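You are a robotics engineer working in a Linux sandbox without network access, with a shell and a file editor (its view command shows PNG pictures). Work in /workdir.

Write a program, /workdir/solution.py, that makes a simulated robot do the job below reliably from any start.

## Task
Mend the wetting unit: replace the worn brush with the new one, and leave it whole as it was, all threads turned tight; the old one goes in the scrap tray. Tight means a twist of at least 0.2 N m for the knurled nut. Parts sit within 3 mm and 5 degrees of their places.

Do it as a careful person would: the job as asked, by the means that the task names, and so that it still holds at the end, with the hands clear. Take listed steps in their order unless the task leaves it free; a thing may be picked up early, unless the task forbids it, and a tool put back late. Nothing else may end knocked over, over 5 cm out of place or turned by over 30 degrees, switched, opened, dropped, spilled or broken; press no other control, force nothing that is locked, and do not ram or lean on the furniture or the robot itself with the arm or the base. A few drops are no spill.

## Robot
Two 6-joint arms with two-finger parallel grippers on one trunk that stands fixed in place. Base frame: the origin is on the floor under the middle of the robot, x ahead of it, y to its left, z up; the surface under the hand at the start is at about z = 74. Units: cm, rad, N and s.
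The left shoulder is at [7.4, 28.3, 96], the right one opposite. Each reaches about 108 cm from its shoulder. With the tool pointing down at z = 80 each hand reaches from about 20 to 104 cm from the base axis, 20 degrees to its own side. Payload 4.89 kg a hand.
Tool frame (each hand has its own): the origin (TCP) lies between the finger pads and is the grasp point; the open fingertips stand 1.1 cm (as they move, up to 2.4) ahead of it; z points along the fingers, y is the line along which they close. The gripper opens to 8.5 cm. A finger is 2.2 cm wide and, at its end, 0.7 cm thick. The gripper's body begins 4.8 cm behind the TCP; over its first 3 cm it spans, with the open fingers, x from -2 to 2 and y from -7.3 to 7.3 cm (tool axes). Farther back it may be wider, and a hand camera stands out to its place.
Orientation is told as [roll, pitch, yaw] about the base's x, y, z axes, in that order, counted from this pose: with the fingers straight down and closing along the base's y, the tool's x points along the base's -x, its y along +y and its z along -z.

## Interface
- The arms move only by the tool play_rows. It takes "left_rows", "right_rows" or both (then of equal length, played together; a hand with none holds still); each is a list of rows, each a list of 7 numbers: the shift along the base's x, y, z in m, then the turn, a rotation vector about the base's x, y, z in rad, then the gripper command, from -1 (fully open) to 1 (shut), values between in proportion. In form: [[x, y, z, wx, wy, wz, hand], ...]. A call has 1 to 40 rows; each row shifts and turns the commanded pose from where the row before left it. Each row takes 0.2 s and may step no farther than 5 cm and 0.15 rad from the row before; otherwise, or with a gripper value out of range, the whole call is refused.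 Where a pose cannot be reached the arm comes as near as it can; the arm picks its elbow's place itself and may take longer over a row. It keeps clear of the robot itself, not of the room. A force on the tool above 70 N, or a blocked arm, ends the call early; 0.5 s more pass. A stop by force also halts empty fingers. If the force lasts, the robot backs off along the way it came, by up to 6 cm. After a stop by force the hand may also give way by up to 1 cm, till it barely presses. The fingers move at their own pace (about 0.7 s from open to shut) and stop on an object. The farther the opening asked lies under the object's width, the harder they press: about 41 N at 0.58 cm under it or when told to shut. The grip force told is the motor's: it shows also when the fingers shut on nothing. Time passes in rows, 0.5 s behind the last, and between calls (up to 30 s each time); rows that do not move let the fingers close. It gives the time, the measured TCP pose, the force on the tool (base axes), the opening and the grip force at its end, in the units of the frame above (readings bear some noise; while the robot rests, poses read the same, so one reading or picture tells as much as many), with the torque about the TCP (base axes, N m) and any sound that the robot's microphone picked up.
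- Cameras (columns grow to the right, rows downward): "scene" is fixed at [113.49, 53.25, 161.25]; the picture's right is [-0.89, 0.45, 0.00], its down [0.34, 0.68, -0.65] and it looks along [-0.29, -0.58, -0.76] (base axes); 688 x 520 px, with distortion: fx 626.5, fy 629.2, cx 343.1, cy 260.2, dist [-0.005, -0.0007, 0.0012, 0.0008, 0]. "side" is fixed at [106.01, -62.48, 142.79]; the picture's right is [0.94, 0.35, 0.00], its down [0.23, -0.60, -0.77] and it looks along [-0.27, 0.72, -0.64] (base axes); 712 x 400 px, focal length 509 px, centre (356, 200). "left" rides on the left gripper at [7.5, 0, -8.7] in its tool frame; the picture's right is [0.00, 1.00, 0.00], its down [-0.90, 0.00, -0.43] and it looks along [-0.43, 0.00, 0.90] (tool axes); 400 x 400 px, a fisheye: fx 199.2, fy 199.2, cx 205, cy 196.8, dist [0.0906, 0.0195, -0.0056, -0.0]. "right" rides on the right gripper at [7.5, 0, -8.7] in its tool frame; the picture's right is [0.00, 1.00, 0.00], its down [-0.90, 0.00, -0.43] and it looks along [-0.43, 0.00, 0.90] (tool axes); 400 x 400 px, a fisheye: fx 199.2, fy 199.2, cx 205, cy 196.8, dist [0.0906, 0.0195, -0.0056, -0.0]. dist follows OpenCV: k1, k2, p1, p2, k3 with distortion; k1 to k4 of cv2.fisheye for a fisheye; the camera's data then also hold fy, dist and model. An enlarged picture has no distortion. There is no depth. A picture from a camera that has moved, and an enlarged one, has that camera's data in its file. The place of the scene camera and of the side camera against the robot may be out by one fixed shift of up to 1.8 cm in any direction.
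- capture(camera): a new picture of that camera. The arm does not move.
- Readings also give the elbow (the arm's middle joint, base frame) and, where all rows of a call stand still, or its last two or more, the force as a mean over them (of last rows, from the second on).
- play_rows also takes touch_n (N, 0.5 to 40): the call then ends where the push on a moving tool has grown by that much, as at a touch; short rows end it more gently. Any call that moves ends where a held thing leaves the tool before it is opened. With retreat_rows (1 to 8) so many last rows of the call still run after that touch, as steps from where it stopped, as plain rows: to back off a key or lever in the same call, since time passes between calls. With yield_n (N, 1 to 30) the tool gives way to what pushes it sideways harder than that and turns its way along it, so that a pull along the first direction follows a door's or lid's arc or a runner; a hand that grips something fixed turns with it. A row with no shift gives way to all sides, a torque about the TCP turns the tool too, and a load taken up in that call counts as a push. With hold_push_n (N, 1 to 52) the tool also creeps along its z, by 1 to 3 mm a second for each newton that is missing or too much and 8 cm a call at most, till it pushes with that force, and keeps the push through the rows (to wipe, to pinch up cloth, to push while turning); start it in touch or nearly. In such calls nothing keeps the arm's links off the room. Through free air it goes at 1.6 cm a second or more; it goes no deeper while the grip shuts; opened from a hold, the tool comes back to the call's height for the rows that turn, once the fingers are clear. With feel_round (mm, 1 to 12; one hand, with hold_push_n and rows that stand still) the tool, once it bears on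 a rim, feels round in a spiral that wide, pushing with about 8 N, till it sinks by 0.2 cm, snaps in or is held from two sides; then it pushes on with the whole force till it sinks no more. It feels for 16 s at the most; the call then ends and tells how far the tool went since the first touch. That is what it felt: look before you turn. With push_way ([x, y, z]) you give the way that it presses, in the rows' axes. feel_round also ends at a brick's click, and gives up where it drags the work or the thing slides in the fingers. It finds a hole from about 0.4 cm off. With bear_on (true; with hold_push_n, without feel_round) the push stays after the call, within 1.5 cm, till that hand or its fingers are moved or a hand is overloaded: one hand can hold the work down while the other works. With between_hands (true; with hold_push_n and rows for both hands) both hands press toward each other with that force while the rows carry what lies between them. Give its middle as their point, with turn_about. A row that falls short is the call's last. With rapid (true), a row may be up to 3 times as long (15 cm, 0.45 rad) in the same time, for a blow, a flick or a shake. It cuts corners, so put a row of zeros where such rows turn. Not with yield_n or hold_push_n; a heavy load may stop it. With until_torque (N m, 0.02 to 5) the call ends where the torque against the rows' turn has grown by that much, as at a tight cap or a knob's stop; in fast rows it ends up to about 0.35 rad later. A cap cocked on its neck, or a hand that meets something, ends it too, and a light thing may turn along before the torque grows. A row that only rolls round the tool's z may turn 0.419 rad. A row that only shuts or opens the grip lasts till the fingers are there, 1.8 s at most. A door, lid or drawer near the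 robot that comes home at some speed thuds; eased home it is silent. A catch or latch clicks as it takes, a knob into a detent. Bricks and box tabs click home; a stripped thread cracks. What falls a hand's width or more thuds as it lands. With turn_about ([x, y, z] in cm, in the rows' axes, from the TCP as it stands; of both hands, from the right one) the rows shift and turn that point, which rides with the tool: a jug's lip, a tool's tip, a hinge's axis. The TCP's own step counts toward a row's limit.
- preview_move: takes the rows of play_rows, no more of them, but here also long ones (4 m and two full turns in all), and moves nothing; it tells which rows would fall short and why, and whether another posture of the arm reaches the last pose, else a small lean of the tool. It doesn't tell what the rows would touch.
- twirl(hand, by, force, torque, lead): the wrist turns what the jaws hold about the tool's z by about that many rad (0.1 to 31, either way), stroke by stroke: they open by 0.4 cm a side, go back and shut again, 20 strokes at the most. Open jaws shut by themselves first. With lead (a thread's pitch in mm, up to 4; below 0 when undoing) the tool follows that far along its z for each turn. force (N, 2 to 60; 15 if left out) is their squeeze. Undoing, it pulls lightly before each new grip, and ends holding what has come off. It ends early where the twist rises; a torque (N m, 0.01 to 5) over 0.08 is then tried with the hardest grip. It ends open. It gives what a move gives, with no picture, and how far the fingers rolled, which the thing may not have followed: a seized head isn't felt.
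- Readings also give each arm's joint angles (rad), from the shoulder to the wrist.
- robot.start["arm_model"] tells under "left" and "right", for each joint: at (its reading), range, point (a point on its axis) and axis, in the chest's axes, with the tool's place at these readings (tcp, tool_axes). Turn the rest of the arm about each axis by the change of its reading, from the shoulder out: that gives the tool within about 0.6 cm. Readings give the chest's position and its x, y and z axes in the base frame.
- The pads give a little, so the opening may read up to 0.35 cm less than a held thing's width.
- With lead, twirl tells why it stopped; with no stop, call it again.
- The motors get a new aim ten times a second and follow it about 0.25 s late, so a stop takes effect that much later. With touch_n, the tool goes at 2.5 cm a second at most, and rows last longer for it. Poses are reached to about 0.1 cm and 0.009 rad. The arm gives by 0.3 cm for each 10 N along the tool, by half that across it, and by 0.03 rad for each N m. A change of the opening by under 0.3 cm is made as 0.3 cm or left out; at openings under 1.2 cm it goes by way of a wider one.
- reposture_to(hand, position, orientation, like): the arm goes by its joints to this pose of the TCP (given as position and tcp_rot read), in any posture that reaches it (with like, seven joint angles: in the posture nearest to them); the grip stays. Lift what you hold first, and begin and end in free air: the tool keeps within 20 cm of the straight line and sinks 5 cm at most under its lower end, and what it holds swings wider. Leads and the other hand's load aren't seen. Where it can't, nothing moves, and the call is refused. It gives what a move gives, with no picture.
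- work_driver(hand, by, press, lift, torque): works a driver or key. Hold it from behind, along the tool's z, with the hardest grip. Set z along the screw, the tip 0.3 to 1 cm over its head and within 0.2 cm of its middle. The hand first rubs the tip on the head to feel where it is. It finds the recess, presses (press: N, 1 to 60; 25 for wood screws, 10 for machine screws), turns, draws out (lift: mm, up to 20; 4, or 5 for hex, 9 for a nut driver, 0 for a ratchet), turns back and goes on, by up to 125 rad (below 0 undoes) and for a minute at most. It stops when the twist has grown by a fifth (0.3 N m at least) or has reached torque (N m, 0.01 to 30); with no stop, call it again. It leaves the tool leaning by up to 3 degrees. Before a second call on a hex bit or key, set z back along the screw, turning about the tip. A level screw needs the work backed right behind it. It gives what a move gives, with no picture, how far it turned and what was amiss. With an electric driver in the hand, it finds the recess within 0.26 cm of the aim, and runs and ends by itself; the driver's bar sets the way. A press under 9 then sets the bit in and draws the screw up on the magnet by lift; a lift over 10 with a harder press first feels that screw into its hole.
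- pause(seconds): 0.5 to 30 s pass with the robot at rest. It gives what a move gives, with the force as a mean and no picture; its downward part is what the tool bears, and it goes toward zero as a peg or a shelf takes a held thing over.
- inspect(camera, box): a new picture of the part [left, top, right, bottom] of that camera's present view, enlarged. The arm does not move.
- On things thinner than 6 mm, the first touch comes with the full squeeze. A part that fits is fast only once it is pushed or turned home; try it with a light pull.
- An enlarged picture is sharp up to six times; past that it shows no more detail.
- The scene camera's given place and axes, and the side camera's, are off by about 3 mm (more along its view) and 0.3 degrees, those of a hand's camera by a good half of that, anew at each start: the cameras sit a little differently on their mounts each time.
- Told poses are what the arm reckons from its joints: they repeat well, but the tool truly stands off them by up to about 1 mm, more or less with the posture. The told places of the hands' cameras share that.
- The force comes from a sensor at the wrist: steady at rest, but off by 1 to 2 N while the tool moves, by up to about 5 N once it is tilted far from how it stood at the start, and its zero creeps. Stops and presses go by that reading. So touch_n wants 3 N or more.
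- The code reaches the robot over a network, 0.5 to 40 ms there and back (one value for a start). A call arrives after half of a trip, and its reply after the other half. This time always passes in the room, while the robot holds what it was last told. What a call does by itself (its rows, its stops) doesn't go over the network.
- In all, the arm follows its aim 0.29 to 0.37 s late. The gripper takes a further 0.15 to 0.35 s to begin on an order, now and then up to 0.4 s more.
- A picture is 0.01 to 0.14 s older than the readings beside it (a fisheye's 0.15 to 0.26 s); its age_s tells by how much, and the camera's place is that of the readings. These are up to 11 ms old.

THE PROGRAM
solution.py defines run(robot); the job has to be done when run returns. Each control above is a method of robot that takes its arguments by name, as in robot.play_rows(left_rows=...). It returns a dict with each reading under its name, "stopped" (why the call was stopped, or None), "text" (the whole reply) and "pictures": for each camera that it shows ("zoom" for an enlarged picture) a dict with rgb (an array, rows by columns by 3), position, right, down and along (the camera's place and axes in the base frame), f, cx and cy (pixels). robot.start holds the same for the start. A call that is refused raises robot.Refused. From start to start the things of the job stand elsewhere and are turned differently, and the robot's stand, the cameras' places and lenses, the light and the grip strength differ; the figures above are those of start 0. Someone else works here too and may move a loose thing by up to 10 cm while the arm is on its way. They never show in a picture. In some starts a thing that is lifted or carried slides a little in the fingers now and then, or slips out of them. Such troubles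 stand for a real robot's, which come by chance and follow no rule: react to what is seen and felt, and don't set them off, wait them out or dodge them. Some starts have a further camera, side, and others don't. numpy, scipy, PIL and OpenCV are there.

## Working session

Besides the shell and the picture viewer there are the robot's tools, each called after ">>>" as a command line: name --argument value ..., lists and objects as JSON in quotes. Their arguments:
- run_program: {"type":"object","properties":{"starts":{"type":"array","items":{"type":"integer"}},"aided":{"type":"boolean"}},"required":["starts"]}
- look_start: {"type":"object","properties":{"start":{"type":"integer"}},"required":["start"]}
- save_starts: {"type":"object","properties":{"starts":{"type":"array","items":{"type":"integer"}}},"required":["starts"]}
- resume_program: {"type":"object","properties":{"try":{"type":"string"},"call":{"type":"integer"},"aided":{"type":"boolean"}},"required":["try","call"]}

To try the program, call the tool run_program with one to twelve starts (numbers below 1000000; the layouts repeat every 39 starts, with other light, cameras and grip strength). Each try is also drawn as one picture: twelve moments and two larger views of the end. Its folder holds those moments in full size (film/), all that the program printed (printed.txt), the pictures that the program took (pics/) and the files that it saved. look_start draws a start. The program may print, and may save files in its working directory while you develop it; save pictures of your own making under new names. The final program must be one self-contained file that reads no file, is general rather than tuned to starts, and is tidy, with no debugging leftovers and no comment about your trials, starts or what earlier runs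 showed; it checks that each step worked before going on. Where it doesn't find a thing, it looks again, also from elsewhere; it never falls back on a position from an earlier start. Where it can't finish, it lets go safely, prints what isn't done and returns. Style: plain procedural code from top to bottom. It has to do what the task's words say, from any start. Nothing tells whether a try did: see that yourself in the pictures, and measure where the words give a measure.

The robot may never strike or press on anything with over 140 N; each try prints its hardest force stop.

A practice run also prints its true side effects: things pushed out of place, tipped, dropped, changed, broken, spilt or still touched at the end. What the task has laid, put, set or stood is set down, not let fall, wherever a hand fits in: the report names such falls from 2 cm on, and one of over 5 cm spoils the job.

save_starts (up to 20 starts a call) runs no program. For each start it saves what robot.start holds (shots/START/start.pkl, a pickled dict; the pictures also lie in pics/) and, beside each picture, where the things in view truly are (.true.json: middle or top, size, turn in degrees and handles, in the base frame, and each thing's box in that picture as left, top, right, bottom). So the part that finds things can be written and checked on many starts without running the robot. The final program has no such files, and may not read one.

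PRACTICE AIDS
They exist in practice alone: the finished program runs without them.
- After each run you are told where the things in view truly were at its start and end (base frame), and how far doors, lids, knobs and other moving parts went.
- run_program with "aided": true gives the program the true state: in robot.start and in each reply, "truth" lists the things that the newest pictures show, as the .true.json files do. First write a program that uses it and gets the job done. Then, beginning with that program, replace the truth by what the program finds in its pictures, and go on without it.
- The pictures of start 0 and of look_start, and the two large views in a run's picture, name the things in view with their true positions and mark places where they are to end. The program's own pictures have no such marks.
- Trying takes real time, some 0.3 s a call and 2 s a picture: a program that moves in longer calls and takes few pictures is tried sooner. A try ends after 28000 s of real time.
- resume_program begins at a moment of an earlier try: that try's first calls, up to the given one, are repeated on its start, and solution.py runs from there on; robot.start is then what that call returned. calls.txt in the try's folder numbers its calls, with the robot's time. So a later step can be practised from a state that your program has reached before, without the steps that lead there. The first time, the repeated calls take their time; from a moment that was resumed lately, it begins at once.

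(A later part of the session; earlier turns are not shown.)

```bash
cd /workdir && cat build.sh && cat ed.py && cat dev/p1_shapes.py dev/p2_vision.py
```

```text
#!/bin/bash
cd /workdir
cat dev/p1_shapes.py dev/p2_vision.py dev/p3_room.py dev/p4_find.py dev/p5_job.py > dev/prog.py
if [ "$1" == final ]; then cp dev/prog.py solution.py; else cat dev/prog.py dev/overlay.py dev/debug.py "$@" > solution.py; fi
python3 -c "import sys; sys.path.insert(0,'dev'); import prog" && wc -l dev/prog.py
import re,glob
FILES=sorted(glob.glob('/workdir/dev/p[0-9]_*.py'))
def rep(a,b):
    hits=[f for f in FILES if a in open(f).read()]
    assert len(hits)==1 and open(hits[0]).read().count(a)==1,(len(hits),a)
    s=open(hits[0]).read(); open(hits[0],'w').write(s.replace(a,b))
def fn(name,new):
    for f in FILES:
        s=open(f).read(); m=re.search(r'^def '+name+r'\(.*?(?=\n\n\n|\n*\Z)',s,re.S|re.M)
        if m:
            new=new.strip('\n')
            open(f,'w').write(s[:m.start()]+new+s[m.end():] if new else s[:m.start()]+s[m.end()+3:]); return
    raise KeyError(name)
"""Mend the wetting unit: nuts off, plate off, change the brush, plate on, nuts tight.

Lengths are in cm. A pose is a 4 x 4 matrix. A part's x runs along its length and its z is
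up when it stands as it should; its origin is the middle of the body that gets gripped.
"""
import itertools

import cv2
import numpy as np
from scipy.spatial import cKDTree
from scipy.spatial.transform import Rotation

# ---------------------------------------------------------------------------- sizes

STUD = 5.8                     # from the unit's middle to each stud
STUD_TOP = 5.4                 # heights are above the table
PLATE_TOP = 4.0
SEAT_FLOOR = 1.2
TRAY_FLOOR = 0.4
PITCH = 0.1
THREAD = 0.62                  # how far a nut travels from loose to tight
TWIST = 0.36                   # N m that the nuts are turned to
TWIST_ENOUGH = 0.26

KIND = {'nut 1': 'nut', 'nut 2': 'nut', 'plate': 'plate', 'worn brush': 'brush',
        'new brush': 'brush', 'tray': 'tray', 'leaflet': 'leaflet', 'unit': 'unit'}
NUTS = ('nut 1', 'nut 2')
END = {'nut 1': -1, 'nut 2': 1}
FOOT = {'nut': 1.15, 'plate': 0.5, 'brush': 0.9, 'tray': 1.5}
RADIUS = {'nut': 1.7, 'plate': 7.6, 'brush': 4.6, 'tray': 8.2}
SLACK = {'nut': 0.02, 'plate': 0.03, 'brush': 0.03, 'tray': 0.06}
# Each thing's colour, and the least area of it that counts as a sighting.
COLOUR = {'nut 1': ('gold', 1.0), 'nut 2': ('gold', 1.0), 'plate': ('pale', 25.0), 'tray': ('red', 15.0),
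          'worn brush': ('brown', 8.0), 'new brush': ('green', 3.0)}

SIDE = {'right': -1, 'left': 1}
OTHER = {'right': 'left', 'left': 'right'}
WIDE = 8.5                     # the gripper's full opening
STRETCH = 81.0                 # the most that upper arm and forearm span
WRIST = 24.2                   # from the wrist's middle to the TCP
STAND_OFF = 4.5                # how far behind a grip the hand stops to look
DOWN = np.diag([-1.0, 1.0, -1.0, 1.0])
BINS = 16
RANDOM = np.random.default_rng(0)

link = {}       # the robot and its newest readings
cameras = {}    # each camera's lens, white and measured offset
hands = {}      # each hand's commanded pose, opening and load
places = {}     # the pose of each thing as last seen
seats = {}      # where each part sits in the whole unit
fitters = {}    # the hand that has measured each seat and works at it
threads = {}    # for each nut on its thread, whether it is tight
lost = set()    # parts that are no longer where they were last seen


class Trouble(Exception):
    """A step didn't work as it should."""


# ---------------------------------------------------------------------------- poses

def shift(x=0.0, y=0.0, z=0.0):
    pose = np.eye(4)
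    pose[:3, 3] = x, y, z
    return pose


def turn(x=0.0, y=0.0, z=0.0):
    pose = np.eye(4)
    pose[:3, :3] = cv2.Rodrigues(np.array([x, y, z], float))[0]
    return pose


def level(x, y, z, yaw):
    return shift(x, y, z) @ turn(z=yaw)


def carried(pose, points):
    return np.asarray(points, float) @ pose[:3, :3].T + pose[:3, 3]


def yaw_of(pose):
    return np.arctan2(pose[1, 0], pose[0, 0])


def tilt_of(pose):
    return np.arccos(np.clip(pose[2, 2], -1, 1))


def apart(a, b):
    return np.linalg.norm(a[:3, 3] - b[:3, 3])


def turn_between(a, b):
    return Rotation.from_matrix(b[:3, :3] @ a[:3, :3].T).as_rotvec()


def wrapped(angle, period=2 * np.pi):
    return (angle + period / 2) % period - period / 2


def table_z():
    return places['unit'][2, 3] if 'unit' in places else 74.0


# ---------------------------------------------------------------------------- how things look
# A mark is a point, a tangent with the face on its left, that face's normal, and the normal
# of the face next to it. It shows when the first face looks at the camera and the other doesn't.

UP, NONE = np.array([0.0, 0.0, 1.0]), np.zeros(3)


def line_marks(corners, face, other=NONE, step=0.35):
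    marks = []
    for a, b in zip(np.array(corners[:-1], float), np.array(corners[1:], float)):
        count = max(1, round(np.linalg.norm(b - a) / step))
        marks += [[a + (b - a) * (i + 0.5) / count, b - a, face, other] for i in range(count)]
    return marks


def ring_marks(radius, z, count, face=UP, x=0.0, way=1):
    return [[(x + radius * np.cos(a), radius * np.sin(a), z), (-way * np.sin(a), way * np.cos(a), 0), face, NONE]
            for a in (np.arange(count) + 0.25) * 2 * np.pi / count]


def cut_rectangle(x, y, cut):
    return [(x, cut - y), (x, y - cut), (x - cut, y), (cut - x, y), (-x, y - cut), (-x, cut - y),
            (cut - x, -y), (x - cut, -y)]


def prism_marks(outline, low, high, step):
    """The silhouette of an upright prism with a counter-clockwise outline."""
    outline = np.array(outline, float)
    edges = np.roll(outline, -1, 0) - outline
    normals = np.column_stack([edges[:, 1], -edges[:, 0], 0 * edges[:, 0]])
    marks = []
    for i, (a, b) in enumerate(zip(outline, outline + edges)):
        for ends, face, other in (([(*a, high), (*b, high)], UP, normals[i]),
                                  ([(*a, low), (*b, low)], normals[i], -UP),
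                                  ([(*a, high), (*a, low)], normals[i], normals[i - 1])):
            marks += line_marks(ends, face, other, step) + line_marks(ends[::-1], other, face, step)
    return marks


def nut_looks(x=0.0):
    knurl = [(x + 1.36 * np.cos(a), 1.36 * np.sin(a)) for a in np.arange(16) * np.pi / 8]
    return [('gold', 0.4, prism_marks(knurl, -0.5, 0.45, 0.5)),
            ('crease', 0.6, ring_marks(1.2, 0.55, 48, x=x) + ring_marks(0.412, 0.55, 24, x=x))]


def plate_looks():
    rim = [(*corner, 0.5) for corner in cut_rectangle(7.2, 2.4, 0.4)]
    slot = [(3.38 * x, 0.97 * y, 0.5) for x, y in ((1, 1), (1, -1), (-1, -1), (-1, 1), (1, 1))]
    holes = ring_marks(0.38, 0.5, 12, x=STUD, way=-1) + ring_marks(0.38, 0.5, 12, x=-STUD, way=-1)
    return [('light', 0.5, line_marks(rim + rim[:1], UP, step=0.6)),
            ('light', 0.3, line_marks(slot, UP, step=0.5)), ('light', 0.2, holes)]


def brush_looks(colour):
    tufts = [[(x, 0, z), UP, NONE, NONE] for x in np.linspace(-2.5, 2.5, 5) for z in (2.2, 3.4)]
    return [(colour, 0.8, prism_marks(cut_rectangle(3.86, 1.46, 0.05), -0.86, 0.86, 0.4)),
            ('bristles', 0.2, tufts)]


def fingertip_looks():
    """The outline of the open fingers' pads, in the tool's frame."""
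    edges = np.array([[(1.1, 4.93, 0.0), (1.1, 4.93, 0.7)], [(1.1, 4.9, 0.88), (1.1, 4.4, 0.88)],
                      [(0.6, 4.27, 1.22), (-0.6, 4.27, 1.22)], [(-1.09, 4.27, 0.6), (-1.09, 4.27, -1.5)]])
    both = [*edges[:, ::-1], *edges * [1, -1, 1]]
    return [('light', 1.0, [mark for edge in both for mark in line_marks(edge, NONE, step=0.08)])]


LOOKS = {'nut 1': nut_looks(), 'nut 2': nut_looks(), 'plate': plate_looks(),
         'both nuts': [(a[0], a[1], a[2] + b[2]) for a, b in zip(nut_looks(-STUD), nut_looks(STUD))],
         'new brush': brush_looks('green'), 'worn brush': brush_looks('brown'),
         'tray': [('red', 1.0, prism_marks(cut_rectangle(6.5, 5.0, 0.4), -1.5, 1.5, 1.0))],
         'fingertips': fingertip_looks()}
LOOKS = {name: [(channel, weight, np.array(marks, np.float32)) for channel, weight, marks in looks]
         for name, looks in LOOKS.items()}

# The leaflet's sheet leans back; its frame has x to the reader's right and y up the page.
SHEET = shift(0, -1.7, 13.4) @ turn(x=np.radians(59))
SHEET_HALF = (21.0, 14.85)
# Its dark print: middle, half size and darkness of each patch.
PRINT = [(-10.1, 13.0, 9.6, 1.1, 0.45), (-13.4, 5.0, 5.5, 3.0, 0.7), (-0.2, 2.5, 6.0, 3.1, 0.35),
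         (-0.2, 4.5, 2.5, 2.0, 0.35), (13.1, 3.7, 5.8, 3.6, 0.3), (-13.1, -10.4, 5.6, 2.8, 0.18),
         (0.0, -7.8, 5.6, 3.2, 0.55), (13.6, -9.2, 5.4, 3.3, 0.42), (12.9, -2.0, 6.2, 0.9, 0.3)]


# ---------------------------------------------------------------------------- reading pictures

def axes_of(picture):
    return np.array([picture['right'], picture['down'], picture['along']], float)


def fisheye_radius(picture, angle):
    return angle * np.polyval([*picture['dist'][::-1], 1.0], angle ** 2)


def project(picture, points):
    local = (np.asarray(points, float) - picture['position']) @ axes_of(picture).T
    x, y, z = np.moveaxis(local, -1, 0)
    if picture.get('model') == 'fisheye':
        radius = np.hypot(x, y) + 1e-9
        scale = fisheye_radius(picture, np.minimum(np.arctan2(radius, z), 1.5)) / radius
    else:
        scale = 1 / np.maximum(z, 0.1)
    return np.stack([picture['cx'] + picture['f'] * x * scale,
                     picture['cy'] + picture.get('fy', picture['f']) * y * scale], -1)


def on_plane(picture, pixel, z):
    """Where the ray through a pixel meets the level plane at height z."""
    x = (pixel[0] - picture['cx']) / picture['f']
    y = (pixel[1] - picture['cy']) / picture.get('fy', picture['f'])
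    ahead = 1.0
    if picture.get('model') == 'fisheye':
        angles = np.linspace(0, 1.5, 200)
        radius = np.hypot(x, y) + 1e-9
        ahead = radius / np.tan(np.interp(radius, fisheye_radius(picture, angles), angles))
    ray = np.array([x, y, ahead]) @ axes_of(picture)
    return picture['position'] + ray * (z - picture['position'][2]) / min(ray[2], -0.01)


def balanced(picture, blur):
    """The picture's colours with the table as white."""
    return cv2.GaussianBlur(picture['rgb'].astype(np.float32), (0, 0), blur) / np.float32(picture['white'])


def colour_mask(picture, colour):
    red, green, blue = cv2.split(balanced(picture, 0.9))
    if colour == 'pale':
        return (green > 1.15) & (blue > 0.85 * red) & (blue < 1.04 * red)
    if colour == 'green':
        return green > 1.25 * red + 0.03
    if colour == 'red':
        return (red > 1.9 * green + 0.03) & (blue > 0.55 * green)
    warm = (green > 0.55 * red) & (green < 1.05 * red) & (blue < 0.8 * red - 0.015)
    gold = warm & (blue < 0.48 * red - 0.05)
    if colour == 'gold':
        return gold
    if colour == 'brown':
        return warm & ~gold & (red < 0.9)
    grey = np.log(balanced(picture, 0.6)[..., 0] + 0.1)
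    rough = np.abs(grey - cv2.medianBlur(grey, 5))
    return warm & (cv2.GaussianBlur(rough, (0, 0), 3) > 0.02)


def distance_maps(picture, channel):
    """For each direction, how far each pixel lies from an edge of the channel that faces that way."""
    if channel in picture:
        return picture[channel]
    if channel == 'bristles':
        layers = [cv2.medianBlur(colour_mask(picture, channel).astype(np.uint8), 7) > 0]
    else:
        if channel in ('light', 'crease'):
            image = balanced(picture, 1.0)[..., :2].mean(2)
        else:
            image = cv2.medianBlur(colour_mask(picture, channel).astype(np.uint8), 5).astype(np.float32)
            image = cv2.GaussianBlur(image, (0, 0), 1.5)
        du, dv = (cv2.Sobel(image, cv2.CV_32F, *way) * 1000 for way in ((1, 0), (0, 1)))
        edges = cv2.Canny(du.astype(np.int16), dv.astype(np.int16), 70, 140, L2gradient=True) > 0
        period = np.pi if channel == 'crease' else 2 * np.pi
        facing = np.arctan2(dv, du)
        layers = [edges & (np.abs(wrapped(facing - k * 2 * np.pi / BINS, period)) < 0.5) for k in range(BINS)]
    picture[channel] = np.vstack([np.minimum(cv2.distanceTransform((~layer).astype(np.uint8), cv2.DIST_L2, 5), 999)
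                                  for layer in layers])
    return picture[channel]


def match(name, pictures, poses, slack, stride=1):
    """How well the thing's marks lie on the pictures' edges at each pose, from 0 to 1."""
    if len(poses) > 2000:
        return np.concatenate([match(name, pictures, poses[i:i + 2000], slack, stride)
                               for i in range(0, len(poses), 2000)])
    total = 0.0
    for channel, weight, marks in LOOKS[name]:
        points, tangents, faces, others = np.moveaxis(marks[::stride], 1, 0)
        hits = counts = 0.0
        for picture in pictures:
            height, width = picture['rgb'].shape[:2]
            rotation = np.float32(axes_of(picture) @ poses[:, :3, :3])
            origin = np.float32((poses[:, :3, 3] - picture['position']) @ axes_of(picture).T)
            eye = -np.einsum('nij,ni->nj', rotation, origin)
            shows = (eye @ faces.T >= (points * faces).sum(1)) & (eye @ others.T <= (points * others).sum(1))
            x, y, z = np.moveaxis(rotation @ points.T + origin[..., None], 1, 0)
            tx, ty, tz = np.moveaxis(rotation @ tangents.T, 1, 0)
            scale = np.float32(picture['f']) / np.maximum(z, 1)
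            u, v = np.float32(picture['cx'] - 0.5) + x * scale, np.float32(picture['cy'] - 0.5) + y * scale
            inside = (u > 0) & (u < width - 1) & (v > 0) & (v < height - 1)
            maps = distance_maps(picture, channel)
            layer = np.rint(np.arctan2(x * tz - tx * z, ty * z - y * tz) * np.float32(BINS / 2 / np.pi))
            v += layer % (len(maps) // height) * height
            off = cv2.remap(maps, u, v, cv2.INTER_LINEAR) / (scale * slack)
            hits = hits + ((shows & inside) / (1 + off * off)).sum(1)
            counts = counts + shows.sum(1) * picture.get('share', 1.0)
        total = total + weight * hits / np.maximum(counts, 0.15 * len(points) * len(pictures))
    return total


def nudged(poses, steps, axes=np.eye(3)):
    """Poses shifted and turned about their own origins by steps that are given in these axes."""
    out = np.broadcast_to(poses, (len(steps), 4, 4)).copy()
    out[:, :3, 3] += steps[:, :3] @ axes.T
    out[:, :3, :3] = Rotation.from_rotvec(steps[:, 3:] @ axes.T).as_matrix() @ out[:, :3, :3]
    return out


def refine(name, pictures, pose, spread, axes=np.eye(3), slack=0.04):
    """The best pose near the given one, and its match; spread says how far off each freedom may be."""
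    mean, cover = np.zeros(6), np.diag(np.square(spread) + 1e-12)
    for i in range(26):
        count = 1000 if i < 2 else 200
        steps = mean + RANDOM.standard_normal((count, 6)) @ np.linalg.cholesky(cover + 1e-14 * np.eye(6)).T
        scores = match(name, pictures, nudged(pose, steps, axes), max(slack, 0.6 * max(spread[:3]) * 0.8 ** i))
        best = steps[np.argsort(-scores)[:20]] - mean
        mean, cover = mean + best.mean(0), 0.35 * cover + 0.65 * best.T @ best / len(best)
    pose = nudged(pose, mean[None], axes)
    return pose[0], match(name, pictures, pose, 2 * slack)[0]


def best_pose(name, pictures, spot, tumbled):
    """The thing's likeliest pose near a spot and its match: standing on the table, or lying anyhow."""
    kind = KIND[name]
    reach = 2.5 + 0.3 * RADIUS[kind]
    steps = RANDOM.uniform(-1, 1, (40000 if tumbled else 12000, 6)) * [reach, reach, 0, 0, 0, np.pi]
    poses = nudged(shift(*spot[:2], table_z() + FOOT[kind]), steps)
    if tumbled:
        poses[:, 2, 3] += RANDOM.uniform(-0.6, 6.0, len(poses))
        leans = RANDOM.standard_normal((len(poses), 6)) * [0, 0, 0, 1, 1, 0]
        poses = nudged(poses, leans * RANDOM.choice([0.1, 0.4 if kind == 'plate' else 1.5], (len(poses), 1)))
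    freedom = np.array([1, 1, tumbled, tumbled, tumbled, 1]) / np.repeat([1, 0.7 * RADIUS[kind]], 3)
    scores = match(name, pictures, poses, 0.6, 3)
    poses = poses[np.argsort(-scores)[:300]]
    for size, kept in zip(np.geomspace(0.5, 0.06, 16), np.geomspace(300, 8, 16).astype(int)):
        steps = RANDOM.standard_normal((len(poses), 4500 // len(poses), 6)) * freedom * size * 0.7
        steps[:, 0] = 0
        tries = nudged(np.repeat(poses, steps.shape[1], 0), steps.reshape(-1, 6))
        scores = match(name, pictures, tries, size, 2).reshape(len(poses), -1)
        poses = tries.reshape(len(poses), -1, 4, 4)[np.arange(len(poses)), scores.argmax(1)]
        poses = poses[np.argsort(-scores.max(1))[:kept]]
    return max((refine(name, pictures, pose, 0.1 * freedom) for pose in poses[:2]), key=lambda fit: fit[1])


def strays(picture, name, height):
    """The patches of a thing's colour that no known thing explains, as (place, area)."""
    colour, least = COLOUR[name]
    mask = cv2.medianBlur(colour_mask(picture, colour).astype(np.uint8), 3)
    for known in places.keys() - lost:
        if KIND[known] in ('leaflet', KIND[name]):
            outline = cv2.convexHull(np.int32(project(picture, carried(places[known], CLOUD[KIND[known]]))))
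            cv2.drawContours(mask, [outline], 0, 0, cv2.FILLED)
            cv2.drawContours(mask, [outline], 0, 0, 7)
    mask = cv2.morphologyEx(mask, cv2.MORPH_CLOSE, np.ones((5, 5), np.uint8))
    _, _, stats, middles = cv2.connectedComponentsWithStats(mask)
    found = []
    for pixels, middle in zip(stats[1:, cv2.CC_STAT_AREA], middles[1:]):
        place = on_plane(picture, middle + 0.5, table_z() + height)
        area = pixels * (np.linalg.norm(place - picture['position']) / picture['f']) ** 2
        if 25 < place[0] < 125 and abs(place[1]) < 75 and area > least:
            found.append((place, area))
    return sorted(found, key=lambda patch: -patch[1])


def nut_pair(picture):
    """The unit's rough pose from its two nuts, or None."""
    nuts = [(place, area) for place, area in strays(picture, 'nut 1', PLATE_TOP + FOOT['nut']) if 2.2 < area < 13]
    pairs = [(abs(np.linalg.norm(a - b) - 2 * STUD) + 0.15 * (abs(size_a - 6) + abs(size_b - 6)), a, b)
             for (a, size_a), (b, size_b) in itertools.combinations(nuts, 2)]
    misfit, a, b = min(pairs, key=lambda pair: pair[0], default=(np.inf, None, None))
    if misfit > 1.8:
        return None
    return level(*(a + b)[:2] / 2, table_z(), np.arctan2(*(b - a)[1::-1]) % np.pi)


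def print_match(picture, stands):
    """How like the leaflet's print the picture is for each stand (x, y, yaw), from -1 to 1."""
    a, b = (grid.ravel() for grid in np.mgrid[-20:21:2.0, -13:14:2.0])
    paper = -sum(dark * np.exp(-0.7 * (((a - x) / w) ** 2 + ((b - y) / h) ** 2) ** 2) for x, y, w, h, dark in PRINT)
    paper = (paper - paper.mean()) / paper.std()
    x, y, z = carried(SHEET, np.column_stack([a, b, 0 * a])).T
    cos, sin = np.cos(stands[:, 2:]), np.sin(stands[:, 2:])
    points = np.stack([stands[:, :1] + cos * x - sin * y, stands[:, 1:2] + sin * x + cos * y,
                       table_z() + z + 0 * cos], -1)
    if 'soft' not in picture:
        picture['soft'] = balanced(picture, picture['f'] / 125).mean(2)
    seen = cv2.remap(picture['soft'], np.float32(project(picture, points)), None, cv2.INTER_LINEAR, borderValue=0.6)
    return seen @ paper / len(paper) / (seen.std(1) + 0.01)


def find_leaflet(picture):
    """How well the leaflet's print shows where it shows best, and the leaflet's pose there."""
    found = []
    for yaw in np.arange(0, 2 * np.pi, 0.17):
        stands = np.array([(x, y, yaw) for x in np.arange(24, 110, 2.5) for y in np.arange(-56, 57, 2.5)])
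        scores = print_match(picture, stands)
        found.append((scores.max(), stands[scores.argmax()]))
    score, stand = max(found, key=lambda one: one[0])
    for size in (1.0, 0.5, 0.2):
        stands = stand + RANDOM.uniform(-size, size, (500, 3)) * [2.5, 2.5, 0.2]
        scores = print_match(picture, stands)
        score, stand = scores.max(), stands[scores.argmax()]
    return score, level(*stand[:2], table_z(), stand[2])
```

```bash
cd /workdir && cat dev/p3_room.py dev/p4_find.py
```

```text
# ---------------------------------------------------------------------------- room to move
# A solid is a list of boxes, each a middle and a half size.

def mirrored(*boxes):
    return np.unique([np.multiply(box, (x, y, 1, 1, 1, 1)) + 0.0
                      for box in boxes for x in (1, -1) for y in (1, -1)], axis=0)


def filled(boxes, step):
    grids = [np.meshgrid(*(np.linspace(m - h, m + h, int(2 * h / step) + 2) for m, h in zip(box[:3], box[3:])))
             for box in boxes]
    return np.vstack([np.reshape(grid, (3, -1)).T for grid in grids])


SOLID = {'nut': mirrored((0, 0, 0, 1.34, 0.5, 0.55), (0, 0, 0, 0.5, 1.34, 0.55), (0, 0, -0.3, 0.97, 0.97, 0.85)),
         'plate': mirrored((0, 0, 0, 7.2, 2.4, 0.5)),
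         'brush': mirrored((0, 0, 0, 3.9, 1.5, 0.9), (0, 0, 2.35, 3.0, 0.7, 1.45)),
         'tray': mirrored((0, 0, -1.3, 6.5, 5.0, 0.2), (0, 4.85, 0, 6.5, 0.15, 1.5), (6.35, 0, 0, 0.15, 5.0, 1.5)),
         'unit': mirrored((0, 0, 0.2, 8.5, 5.1, 0.15), (0, 4.95, 1.35, 8.5, 0.15, 1.0),     # trough
                          (8.35, 0, 1.35, 0.15, 5.1, 1.0),
                          (5.8, 0, 1.7, 1.2, 1.4, 1.3), (5.8, 0, 4.2, 0.3, 0.3, 1.2),       # posts and studs
                          (0, 0, 0.8, 4.3, 1.15, 0.4), (3.3, 1.77, 1.2, 1.05, 0.19, 0.7),   # the brush's seat
                          (4.16, 0, 1.2, 0.19, 1.95, 0.7),
                          (9.55, 0, 0.35, 1.05, 1.05, 0.35), (6.0, 6.1, 1.5, 0.4, 1.0, 0.4))}
CLOUD = {kind: filled(boxes, 0.7) for kind, boxes in SOLID.items()}
CLOUD['leaflet'] = np.vstack([carried(SHEET, filled([(0, 0, 0, 22.2, 16.0, 1.2)], 1.5)),
                              filled([(0, 0, 0.3, 22.0, 10.6, 0.3)], 1.5)])


def tip_ahead(opening):
    """How far the fingertips stand ahead of the TCP."""
    return np.sqrt(5.75 ** 2 - (opening / 2 - 0.55) ** 2) - 3.3


def hand_solid(opening):
    """The space that the hand takes at this opening and while it shuts by another cm."""
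    half, tip = opening / 2, tip_ahead(opening - 1.0)
    gripper = mirrored((0, half + 0.125, tip - 0.25, 1.1, 0.625, 0.25), (0, half + 0.475, tip - 2.1, 1.1, 0.975, 1.6),
                       (0, half + 1.55, tip - 5.4, 2.0, 2.05, 1.7), (0, 0, -6.2, 2.0, 7.3, 1.8),
                       (0, 0, -14.0, 4.0, 6.5, 6.5))
    return np.vstack([gripper, (7.75, 0, -10.5, 3.75, 2.6, 3.5)])


def home(hand):
    return shift(55, 42 * SIDE[hand], 112) @ DOWN


def arm_shape(hand, poses):
    """The corners of the arm, from the hand to the shoulder, and its stretch, for each pose of the tool."""
    base = hands[hand]['base']
    wrist = poses[:, :3, 3] - WRIST * poses[:, :3, 2]
    x, y, _ = (wrist - base).T
    azimuth = np.arctan2(y, x) + SIDE[hand] * np.arcsin(13.4 / np.maximum(np.hypot(x, y), 13.4))
    across = np.column_stack([-np.sin(azimuth), np.cos(azimuth), 0 * azimuth])
    ahead = np.cross(poses[:, :3, 2], across)
    ahead /= np.linalg.norm(ahead, axis=1, keepdims=True) + 1e-9
    outward = 13.4 * SIDE[hand] * across
    span = wrist - 10 * ahead + outward - base
    stretch = np.linalg.norm(span, axis=1, keepdims=True)
    along = (stretch ** 2 + 42.5 ** 2 - 39.2 ** 2) / (2 * stretch)
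    elbow = base + (span * along + np.cross(span, across) * np.sqrt(np.maximum(42.5 ** 2 - along ** 2, 0))) / stretch
    corners = [wrist + 5 * poses[:, :3, 2], wrist, wrist - 10 * ahead, base + span, elbow, elbow - outward,
               base - outward]
    within_joints = ((poses[:, :3, 0] * ahead).sum(1) < 0.92) & (poses[:, 2, 2] < -0.42) & (ahead[:, 2] > -0.6)
    return np.stack(corners, 1), np.where(within_joints & (stretch[:, 0] > 32), stretch[:, 0], np.inf)


def strain(hand, poses):
    """How awkward it is to work at each pose: 0 at ease, infinite out of reach."""
    stretch = np.maximum(arm_shape(hand, poses)[1], arm_shape(hand, shift(z=6) @ poses)[1])
    return np.where(stretch < STRETCH, 0.12 * np.maximum(stretch - 72, 0) ** 2, np.inf)


def nearest_hand(pose):
    return min(hands, key=lambda hand: np.linalg.norm(pose[:2, 3] - hands[hand]['base'][:2]))


def surroundings(*but):
    """The points of all things that stand in known places."""
    names = places.keys() - lost - {*but} - {state['load'] for state in hands.values()}
    return cKDTree(np.vstack([NONE, *(carried(places[name], CLOUD[KIND[name]]) for name in sorted(names))]))


def gap(boxes, pose, around):
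    """How far a solid at this pose stays from the table and the things around, up to 3 cm."""
    lowest = carried(pose, boxes[:, :3])[:, 2] - boxes[:, 3:] @ np.abs(pose[2, :3])
    points = (around.data - pose[:3, 3]) @ pose[:3, :3]
    points = points[(np.abs(points) < (np.abs(boxes[:, :3]) + boxes[:, 3:]).max(0) + 3).all(1)].T
    beyond = (np.abs(points - boxes[:, :3, None]) - boxes[:, 3:, None]).max(1)
    return min(lowest.min() - table_z(), beyond.min(initial=3.0))


def room(hand, pose, opening, around, loaded=True):
    """How far arm, hand and load stay from everything else with the tool at this pose."""
    (corners,), (stretch,) = arm_shape(hand, pose[None])
    if stretch > STRETCH + 0.2:
        return -np.inf
    links = np.linspace(corners[:-1], corners[1:], 14)
    spare = np.minimum(around.query(links, distance_upper_bound=9)[0], links[..., 2] - table_z())
    spare = np.minimum(spare, np.linalg.norm(links - home(OTHER[hand])[:3, 3] - 10 * UP, axis=2) - 11)
    gaps = [(spare - [4.2, 4.5, 4.5, 4.0, 5.5, 5.0]).min(), gap(hand_solid(opening), pose, around)]
    if loaded and hands[hand]['load']:
        gaps.append(gap(SOLID[KIND[hands[hand]['load']]], pose @ hands[hand]['hold'], around))
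    return min(gaps)


def pose_numbers(hand, pose):
    """Place, lean and yaw of the tool, the yaw counted within the wrist's range."""
    axis = np.cross(-UP, pose[:3, 2])
    lean = axis / (np.linalg.norm(axis) + 1e-12) * (np.pi - tilt_of(pose))
    azimuth = np.arctan2(*(pose[:3, 3] - hands[hand]['base'])[1::-1])
    return np.array([*pose[:3, 3], *lean[:2], azimuth + wrapped(yaw_of(turn(*-lean) @ pose @ DOWN) - azimuth)])


def through(stops, step):
    """The tool's poses on straight lines between stops, with a rest at each."""
    poses = []
    for a, b in zip(stops, stops[1:]):
        way = b - a
        count = int(np.ceil(max(np.linalg.norm(way[:3]) / step, (np.hypot(*way[3:5]) + abs(way[5])) / 0.14)))
        for x, y, z, lean_x, lean_y, yaw in np.linspace(a, b, count + 1)[1:]:
            poses.append(shift(x, y, z) @ turn(lean_x, lean_y) @ turn(z=yaw) @ DOWN)
        poses += poses[-1:] * min(count, 1)
    return poses


def route(hand, goal, opening):
    """The stops of the lowest clear way to a pose, or None."""
    around = surroundings()
    ends = (hands[hand]['aim'], goal)
    spare = [room(hand, end, opening, around) - 0.1 for end in ends]
    a, b = (pose_numbers(hand, end) for end in ends)
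    up = np.eye(6)[2]
    rises = sorted(itertools.product((0, 1, 2.5, 5, 9, 15, 22, 30), repeat=2), key=sum)
    for x, y in ((0, 0), (8, 0), (-8, 0), (15, 12 * SIDE[hand]), (0, 15 * SIDE[hand])):
        for rise_a, rise_b in rises:
            detour = [(a + b + up * (rise_a + rise_b)) / 2 + [x, y, 0, 0, 0, 0]] if x or y else []
            stops = [a, a + up * rise_a, *detour, b + up * rise_b, b]
            if all(room(hand, pose, opening, around) > min(1.5, *(s + 0.1 * apart(pose, end) for s, end in zip(spare, ends)))
                   for pose in RANDOM.permutation(through(stops, 1.0))):
                return stops
    return None


# ---------------------------------------------------------------------------- moving

def tool(hand):
    """The measured pose of a hand's tool."""
    pose = shift(*link[hand + '_position'])
    pose[:3, :3] = Rotation.from_euler('xyz', link[hand + '_tcp_rot']).as_matrix()
    return pose @ DOWN


def play(hand, poses, opening=None, **limit):
    """Leads the tool through the poses. Tells whether the given limit on touch or torque stopped it."""
    state, stopped = hands[hand], None
    if opening is not None:
        state['opening'] = min(opening, WIDE)
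    while poses and not stopped:
        rows = [[*(b - a)[:3, 3] / 100, *turn_between(a, b), 1 - 2 * state['opening'] / WIDE]
                for a, b in zip([state['aim'], *poses], poses[:40])]
        link.update(link['robot'].play_rows(**{hand + '_rows': np.round(rows, 8).tolist()}, **limit))
        stopped = link['stopped']
        state['aim'], poses = tool(hand) if stopped else poses[:40][-1], poses[40:]
    name = state['load']
    if name:
        places[name] = tool(hand) @ state['hold']
        if abs(link[hand + '_grip_width'] - state['width']) > 0.3 or 'left the tool' in (stopped or ''):
            state['load'] = None
            lost.add(name)
            raise Trouble(f'the {name} slipped from the fingers')
    if stopped and 'asked' not in stopped:
        raise Trouble(stopped)
    return bool(stopped)


def slide(hand, goal, step=2.0):
    """Moves straight to a pose and comes to rest."""
    play(hand, through([pose_numbers(hand, pose) for pose in (hands[hand]['aim'], goal)], step) + [goal])


def feel(hand, start, way, step, force):
    """Moves from the start along a way till the tool meets this force. Tells whether it did."""
    length = np.linalg.norm(way)
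    touched = play(hand, [shift(*way * part) @ start for part in np.linspace(0, 1, int(length / step) + 2)],
                   touch_n=force)
    if touched:
        hands[hand]['aim'] = shift(*way * ((tool(hand) - start)[:3, 3] @ way) / length ** 2) @ start
    return touched


def grip(hand, opening):
    play(hand, [hands[hand]['aim']], opening)


def travel(hand, goal, opening=WIDE):
    """Goes to a pose in free air by a clear way, with the other arm out of the way."""
    if apart(hands[OTHER[hand]]['aim'], home(OTHER[hand])) > 1 and apart(goal, home(hand)) > 1:
        travel(OTHER[hand], home(OTHER[hand]))
    state = hands[hand]
    opening = 0.0 if state['load'] else opening
    stops = route(hand, goal, max(opening, link[hand + '_grip_width']))
    if stops is None:
        raise Trouble(f'the {hand} hand finds no clear way')
    play(hand, through(stops, 2.0 if state['load'] else 4.0) + [goal], opening)


def trimmed(hand):
    """The present aim, with the wrist making up for the coarse steps in which the arm swings sideways."""
    aim = hands[hand]['aim']
    outward = (aim[:3, 3] - hands[hand]['base']) * [1, 1, 0]
    outward /= np.linalg.norm(outward)
    angle = (aim - tool(hand))[:3, 3] @ np.cross(UP, outward) / WRIST
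    return aim @ shift(z=-WRIST) @ turn(*angle * outward @ aim[:3, :3]) @ shift(z=WRIST)


def rolled(start, angle, step=0.4):
    """The poses of a roll about the tool's own axis, counter-clockwise as seen from above."""
    return [start @ turn(z=-part) for part in np.linspace(0, angle, int(abs(angle) / step) + 2)[1:]]


# ---------------------------------------------------------------------------- finding things

def mounted(picture, pose):
    """The place and axes of a picture's camera, carried by a pose."""
    return dict(zip(('right', 'down', 'along'), axes_of(picture) @ pose[:3, :3].T),
                position=carried(pose, picture['position']))


def corrected(camera, picture):
    """A picture with its camera's white and measured place."""
    lens = cameras[camera]
    return {**picture, **mounted(lens, tool(camera) if camera in hands else np.eye(4)), 'white': lens['white']}


def take(camera):
    return corrected(camera, link['robot'].capture(camera=camera)['pictures'][camera])


def zoom(camera, points, margin):
    """An enlarged picture of the points and a margin round them."""
    lens = corrected(camera, cameras[camera])
    size = np.array(lens['rgb'].shape[1::-1])
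    pixels = project(lens, points[:, None] + margin * np.vstack([np.eye(3), -np.eye(3)]))
    pixels = np.clip(pixels.reshape(-1, 2), 0, size)
    half = size * np.clip((np.ptp(pixels, axis=0) / size).max(), 1 / 6, 0.9) / 2
    middle = np.clip((pixels.min(0) + pixels.max(0)) / 2, half, size - half)
    box = [int(edge) for edge in (*(middle - half), *(middle + half))]
    return corrected(camera, link['robot'].inspect(camera=camera, box=box)['pictures']['zoom'])


def zoom_on_spot(camera, name, spot):
    radius = 1.15 * RADIUS[KIND[name]] + 2.0
    ring = [(radius * np.cos(a), radius * np.sin(a), z) for a in np.arange(12) * np.pi / 6 for z in (0, 5.5)]
    return zoom(camera, carried(shift(*spot[:2], table_z()), ring), 0)


def set_up_camera(camera):
    """Learns a camera's lens and white, and a hand camera's place on the tool from the open fingers."""
    lens = cameras[camera] = dict(link['robot'].capture(camera=camera)['pictures'][camera])
    u, v = project(lens, [(x, y, table_z()) for x in range(62, 100, 2) for y in range(-36, 37, 2)]).astype(int).T
    shown = (u >= 0) & (u < lens['rgb'].shape[1]) & (v >= 0) & (v < lens['rgb'].shape[0])
    colours = lens['rgb'][v[shown], u[shown]] if shown.any() else lens['rgb'].reshape(-1, 3)
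    lens['white'] = np.median(colours[colours[:, 1] >= 0.6 * np.percentile(colours[:, 1], 75)], 0)
    if camera in hands:
        pose = tool(camera)
        lens.update(mounted(lens, np.linalg.inv(pose)))
        views = [{**zoom(camera, carried(pose, [(0, y, 0.2)]), 2.3), 'share': 0.5} for y in (-4.6, 4.6)]
        seen, score = refine('fingertips', views, pose, [0.4, 0.4, 0.4, 0, 0, 0], slack=0.015)
        if score > 0.5:
            lens.update(mounted(lens, np.linalg.inv(seen) @ pose))


def stand_over(hand, spot, height, yaw=0.0):
    """Takes the hand as near as it safely gets to where its camera looks down on a spot."""
    around = surroundings()
    azimuth = np.arctan2(*(spot[:2] - hands[hand]['base'][:2])[::-1])
    ahead = 11 if hands[hand]['load'] else 2
    best = level(*spot[:2], table_z() + height, azimuth + yaw) @ shift(x=ahead) @ DOWN
    for step in sorted(itertools.product(range(-39, 22, 3), range(-24, 25, 4), (0, 4, 9, 16)), key=np.linalg.norm):
        if room(hand, shift(*step) @ best, WIDE, around) > 2:
            return travel(hand, shift(*step) @ best)
    raise Trouble(f'the {hand} hand finds no place to look from')


def record(name, pose):
    """Notes where a thing was found, unless its twin is there. Of poses that look alike it keeps the nearest."""
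    kind = KIND[name]
    if any(KIND[other] == kind and apart(places[other], pose) < 1.2 for other in places.keys() - lost):
        return False
    if kind == 'nut':
        pose = level(*pose[:3, 3], np.arctan2(pose[1, 2], pose[0, 2])) @ turn(y=tilt_of(pose))
    elif name in places and pose[:3, 0] @ places[name][:3, 0] < 0:
        pose = pose @ turn(z=np.pi)
    places[name] = pose
    lost.discard(name)
    return True


def likely_spots(name, pictures):
    """The two places where a lost thing most likely is, by its colour and by where it was last."""
    last = places.get(name, places['unit'])[:3, 3]
    spots = [(np.linalg.norm(spot - last) - 5 * min(area / COLOUR[name][1], 5), spot) for picture in pictures
             for spot, area in strays(picture, name, np.clip(last[2] - table_z(), 1.3, 2.5))]
    return [spot for _, spot in sorted(spots, key=lambda one: one[0])[:2]]


def spot_from_afar(name, camera, picture):
    """Looks for a thing that stands on the table without moving. Tells whether it is there."""
    for spot in likely_spots(name, [picture]):
        pose, score = best_pose(name, [zoom_on_spot(camera, name, spot)], spot, False)
        if score > 0.5 and record(name, pose):
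            return True
    return False


def spot_from_near(name, hand, spot):
    """Looks at a spot from three sides for a thing that may lie anyhow. Tells whether it is there."""
    views = []
    for yaw in (0.0, -1.4, 1.4):
        stand_over(hand, spot, 12 + RADIUS[KIND[name]], yaw)
        views.append(zoom_on_spot(hand, name, spot))
    pose, score = best_pose(name, views, spot, False)
    if name != 'tray':
        tumbled, better = best_pose(name, views, spot, True)
        if better > score + 0.05 and (tilt_of(tumbled) > 0.1 or apart(tumbled, pose) > 0.25):
            pose, score = tumbled, better
    return score > 0.35 and record(name, pose)


def find(name):
    """Searches for a thing: round its last place, with every camera from afar, then all over the table."""
    last = places.get(name, places['unit'])
    lookouts = [last, None, shift(x=8) @ last, shift(y=25) @ places['unit'], shift(y=-25) @ places['unit']]
    for lookout in lookouts:
        if lookout is None:
            for hand in hands:
                if not hands[hand]['load']:
                    travel(hand, home(hand))
            pictures = [take(camera) for camera in cameras]
        else:
            hand = loaded_hand() or nearest_hand(lookout)
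            stand_over(hand, lookout[:3, 3], 20)
            pictures = [take(hand)]
        for spot in likely_spots(name, pictures):
            if spot_from_near(name, loaded_hand() or nearest_hand(shift(*spot)), spot):
                return
    raise Trouble(f'the {name} is nowhere to be seen')


def loaded_hand():
    return next((hand for hand in hands if hands[hand]['load']), None)


def locate(hand, name, least=0.45, rise=0.0):
    """Measures a thing that should be at its known place. Tells how far from that it is."""
    kind = KIND[name]
    picture = zoom(hand, carried(places[name], CLOUD[kind]), 1.0)
    spread = [0.4, 0.4, rise, 0, 0, 0 if kind == 'nut' else 0.04]
    pose, score = refine(name, [picture], places[name], spread, slack=SLACK[kind])
    if score < least:
        lost.add(name)
        raise Trouble(f'the {name} is not where it should be')
    off, places[name] = apart(pose, places[name]), pose
    return off


def look_in_hand(hand):
    """Measures how the load lies between the fingers: as it was gripped, slid, swung or far off centre."""
    state, pose = hands[hand], tool(hand)
    name, kind = state['load'], KIND[state['load']]
    views = [zoom(hand, carried(places[name], CLOUD[kind]), 0.8)]
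    best, score = None, 0.25
    for along, out, swing in ((0.15, 0, 0), (0.25, 0.35, 0), (0.25, 0.35, 0.08), (0.4 * RADIUS[kind], 0.4, 0.2)):
        seen, better = refine(name, views, places[name], [along, 0, out, 0, swing, 0], pose[:3, :3], SLACK[kind])
        if better > score + 0.06:
            best, score = seen, better
    if best is None:
        raise Trouble(f'the {name} does not show between the fingers')
    places[name], state['hold'] = best, np.linalg.inv(pose) @ best


def over_unit(points, margin=0.0):
    return (np.abs(carried(np.linalg.inv(places['unit']), points)[..., :2]) < np.add((8.5, 5.1), margin)).all(-1).any()


def on_unit(name):
    return over_unit(carried(places[name], CLOUD[KIND[name]]))


def keep_track():
    """Notices by their colours when things that stand on the table have been moved."""
    picture = take('scene')
    for name in ('tray', 'new brush', *NUTS):
        if name in lost or on_unit(name) or places[name][2, 3] > table_z() + FOOT[KIND[name]] + 0.3:
            continue
        if any(np.linalg.norm(spot - places[name][:3, 3]) < 11 + RADIUS[KIND[name]] and not over_unit(spot, 2.5)
               for spot, _ in strays(picture, name, 1.3)):
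            lost.add(name)
            if not spot_from_afar(name, 'scene', picture):
                find(name)


def look_for_unit():
    """Finds the leaflet and the unit roughly, if need be with a hand held over the table."""
    for hand in (None, *hands):
        if hand:
            travel(hand, shift(75, 15 * SIDE[hand], 110) @ turn(z=-1.5 * SIDE[hand]) @ DOWN)
        pictures = {camera: take(camera) for camera in cameras}
        if 'leaflet' not in places:
            score, leaflet = max((find_leaflet(picture) for picture in pictures.values()), key=lambda one: one[0])
            if score > 0.55:
                places['leaflet'] = leaflet
        pairs = {camera: nut_pair(picture) for camera, picture in pictures.items()}
        pairs = {camera: pair for camera, pair in pairs.items() if pair is not None}
        if pairs:
            places['unit'] = min(pairs.values(), key=lambda a: sum(min(apart(a, b), 5) for b in pairs.values()))
            return pairs
    raise Trouble('the wetting unit is nowhere to be seen')


def assemble_at(unit):
    """Notes the unit's pose, with all its parts in their seats."""
    seats['plate'] = unit @ shift(z=PLATE_TOP - FOOT['plate'])
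    seats['worn brush'] = seats['new brush'] = unit @ shift(z=SEAT_FLOOR + FOOT['brush'])
    for name in NUTS:
        seats[name] = unit @ shift(END[name] * STUD, 0, PLATE_TOP + FOOT['nut'])
    places.update({name: seats[name] for name in (*NUTS, 'plate', 'worn brush')}, unit=unit)


def measure_unit(hand, spread, slack):
    """The unit's pose from a close look at its nuts."""
    up = shift(z=PLATE_TOP + FOOT['nut'])
    views = [{**zoom(hand, carried(seats[name], CLOUD['nut']), 0.7 + 2 * spread), 'share': 0.5} for name in NUTS]
    pose, score = refine('both nuts', views, places['unit'] @ up, [spread, spread, spread / 2, 0, 0, spread / 20],
                         slack=slack)
    if score < 0.4:
        raise Trouble('the nuts of the wetting unit do not show from close by')
    return pose @ np.linalg.inv(up)


def survey():
    """Measures the unit from close by, and finds the tray and the new brush."""
    places.clear()
    pairs = look_for_unit()
    assemble_at(places['unit'])
    hand = nearest_hand(places['unit'])
    stand_over(hand, places['unit'][:3, 3], 19)
    assemble_at(measure_unit(hand, 1.5, 0.05))
    seen = []
    for yaw in (0, np.pi):
        travel(hand, places['unit'] @ level(0, 0, 11.5, yaw) @ DOWN)
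        seen.append(measure_unit(hand, 0.2, SLACK['nut']))
    assemble_at(level(*sum(seen)[:3, 3] / 2, yaw_of(sum(seen))))
    for camera in pairs.keys() - hands.keys():
        if apart(pairs[camera], places['unit']) < 5:
            cameras[camera].update(mounted(cameras[camera], shift(*(places['unit'] - pairs[camera])[:3, 3])))
    fitters.update({name: nearest_hand(seat) if name in NUTS else hand for name, seat in seats.items()})
    threads.update({name: True for name in NUTS})
    lost.update(('tray', 'new brush'))
    travel(hand, home(hand))
    for camera in cameras:
        if lost:
            picture = take(camera)
            for name in sorted(lost):
                spot_from_afar(name, camera, picture)
```

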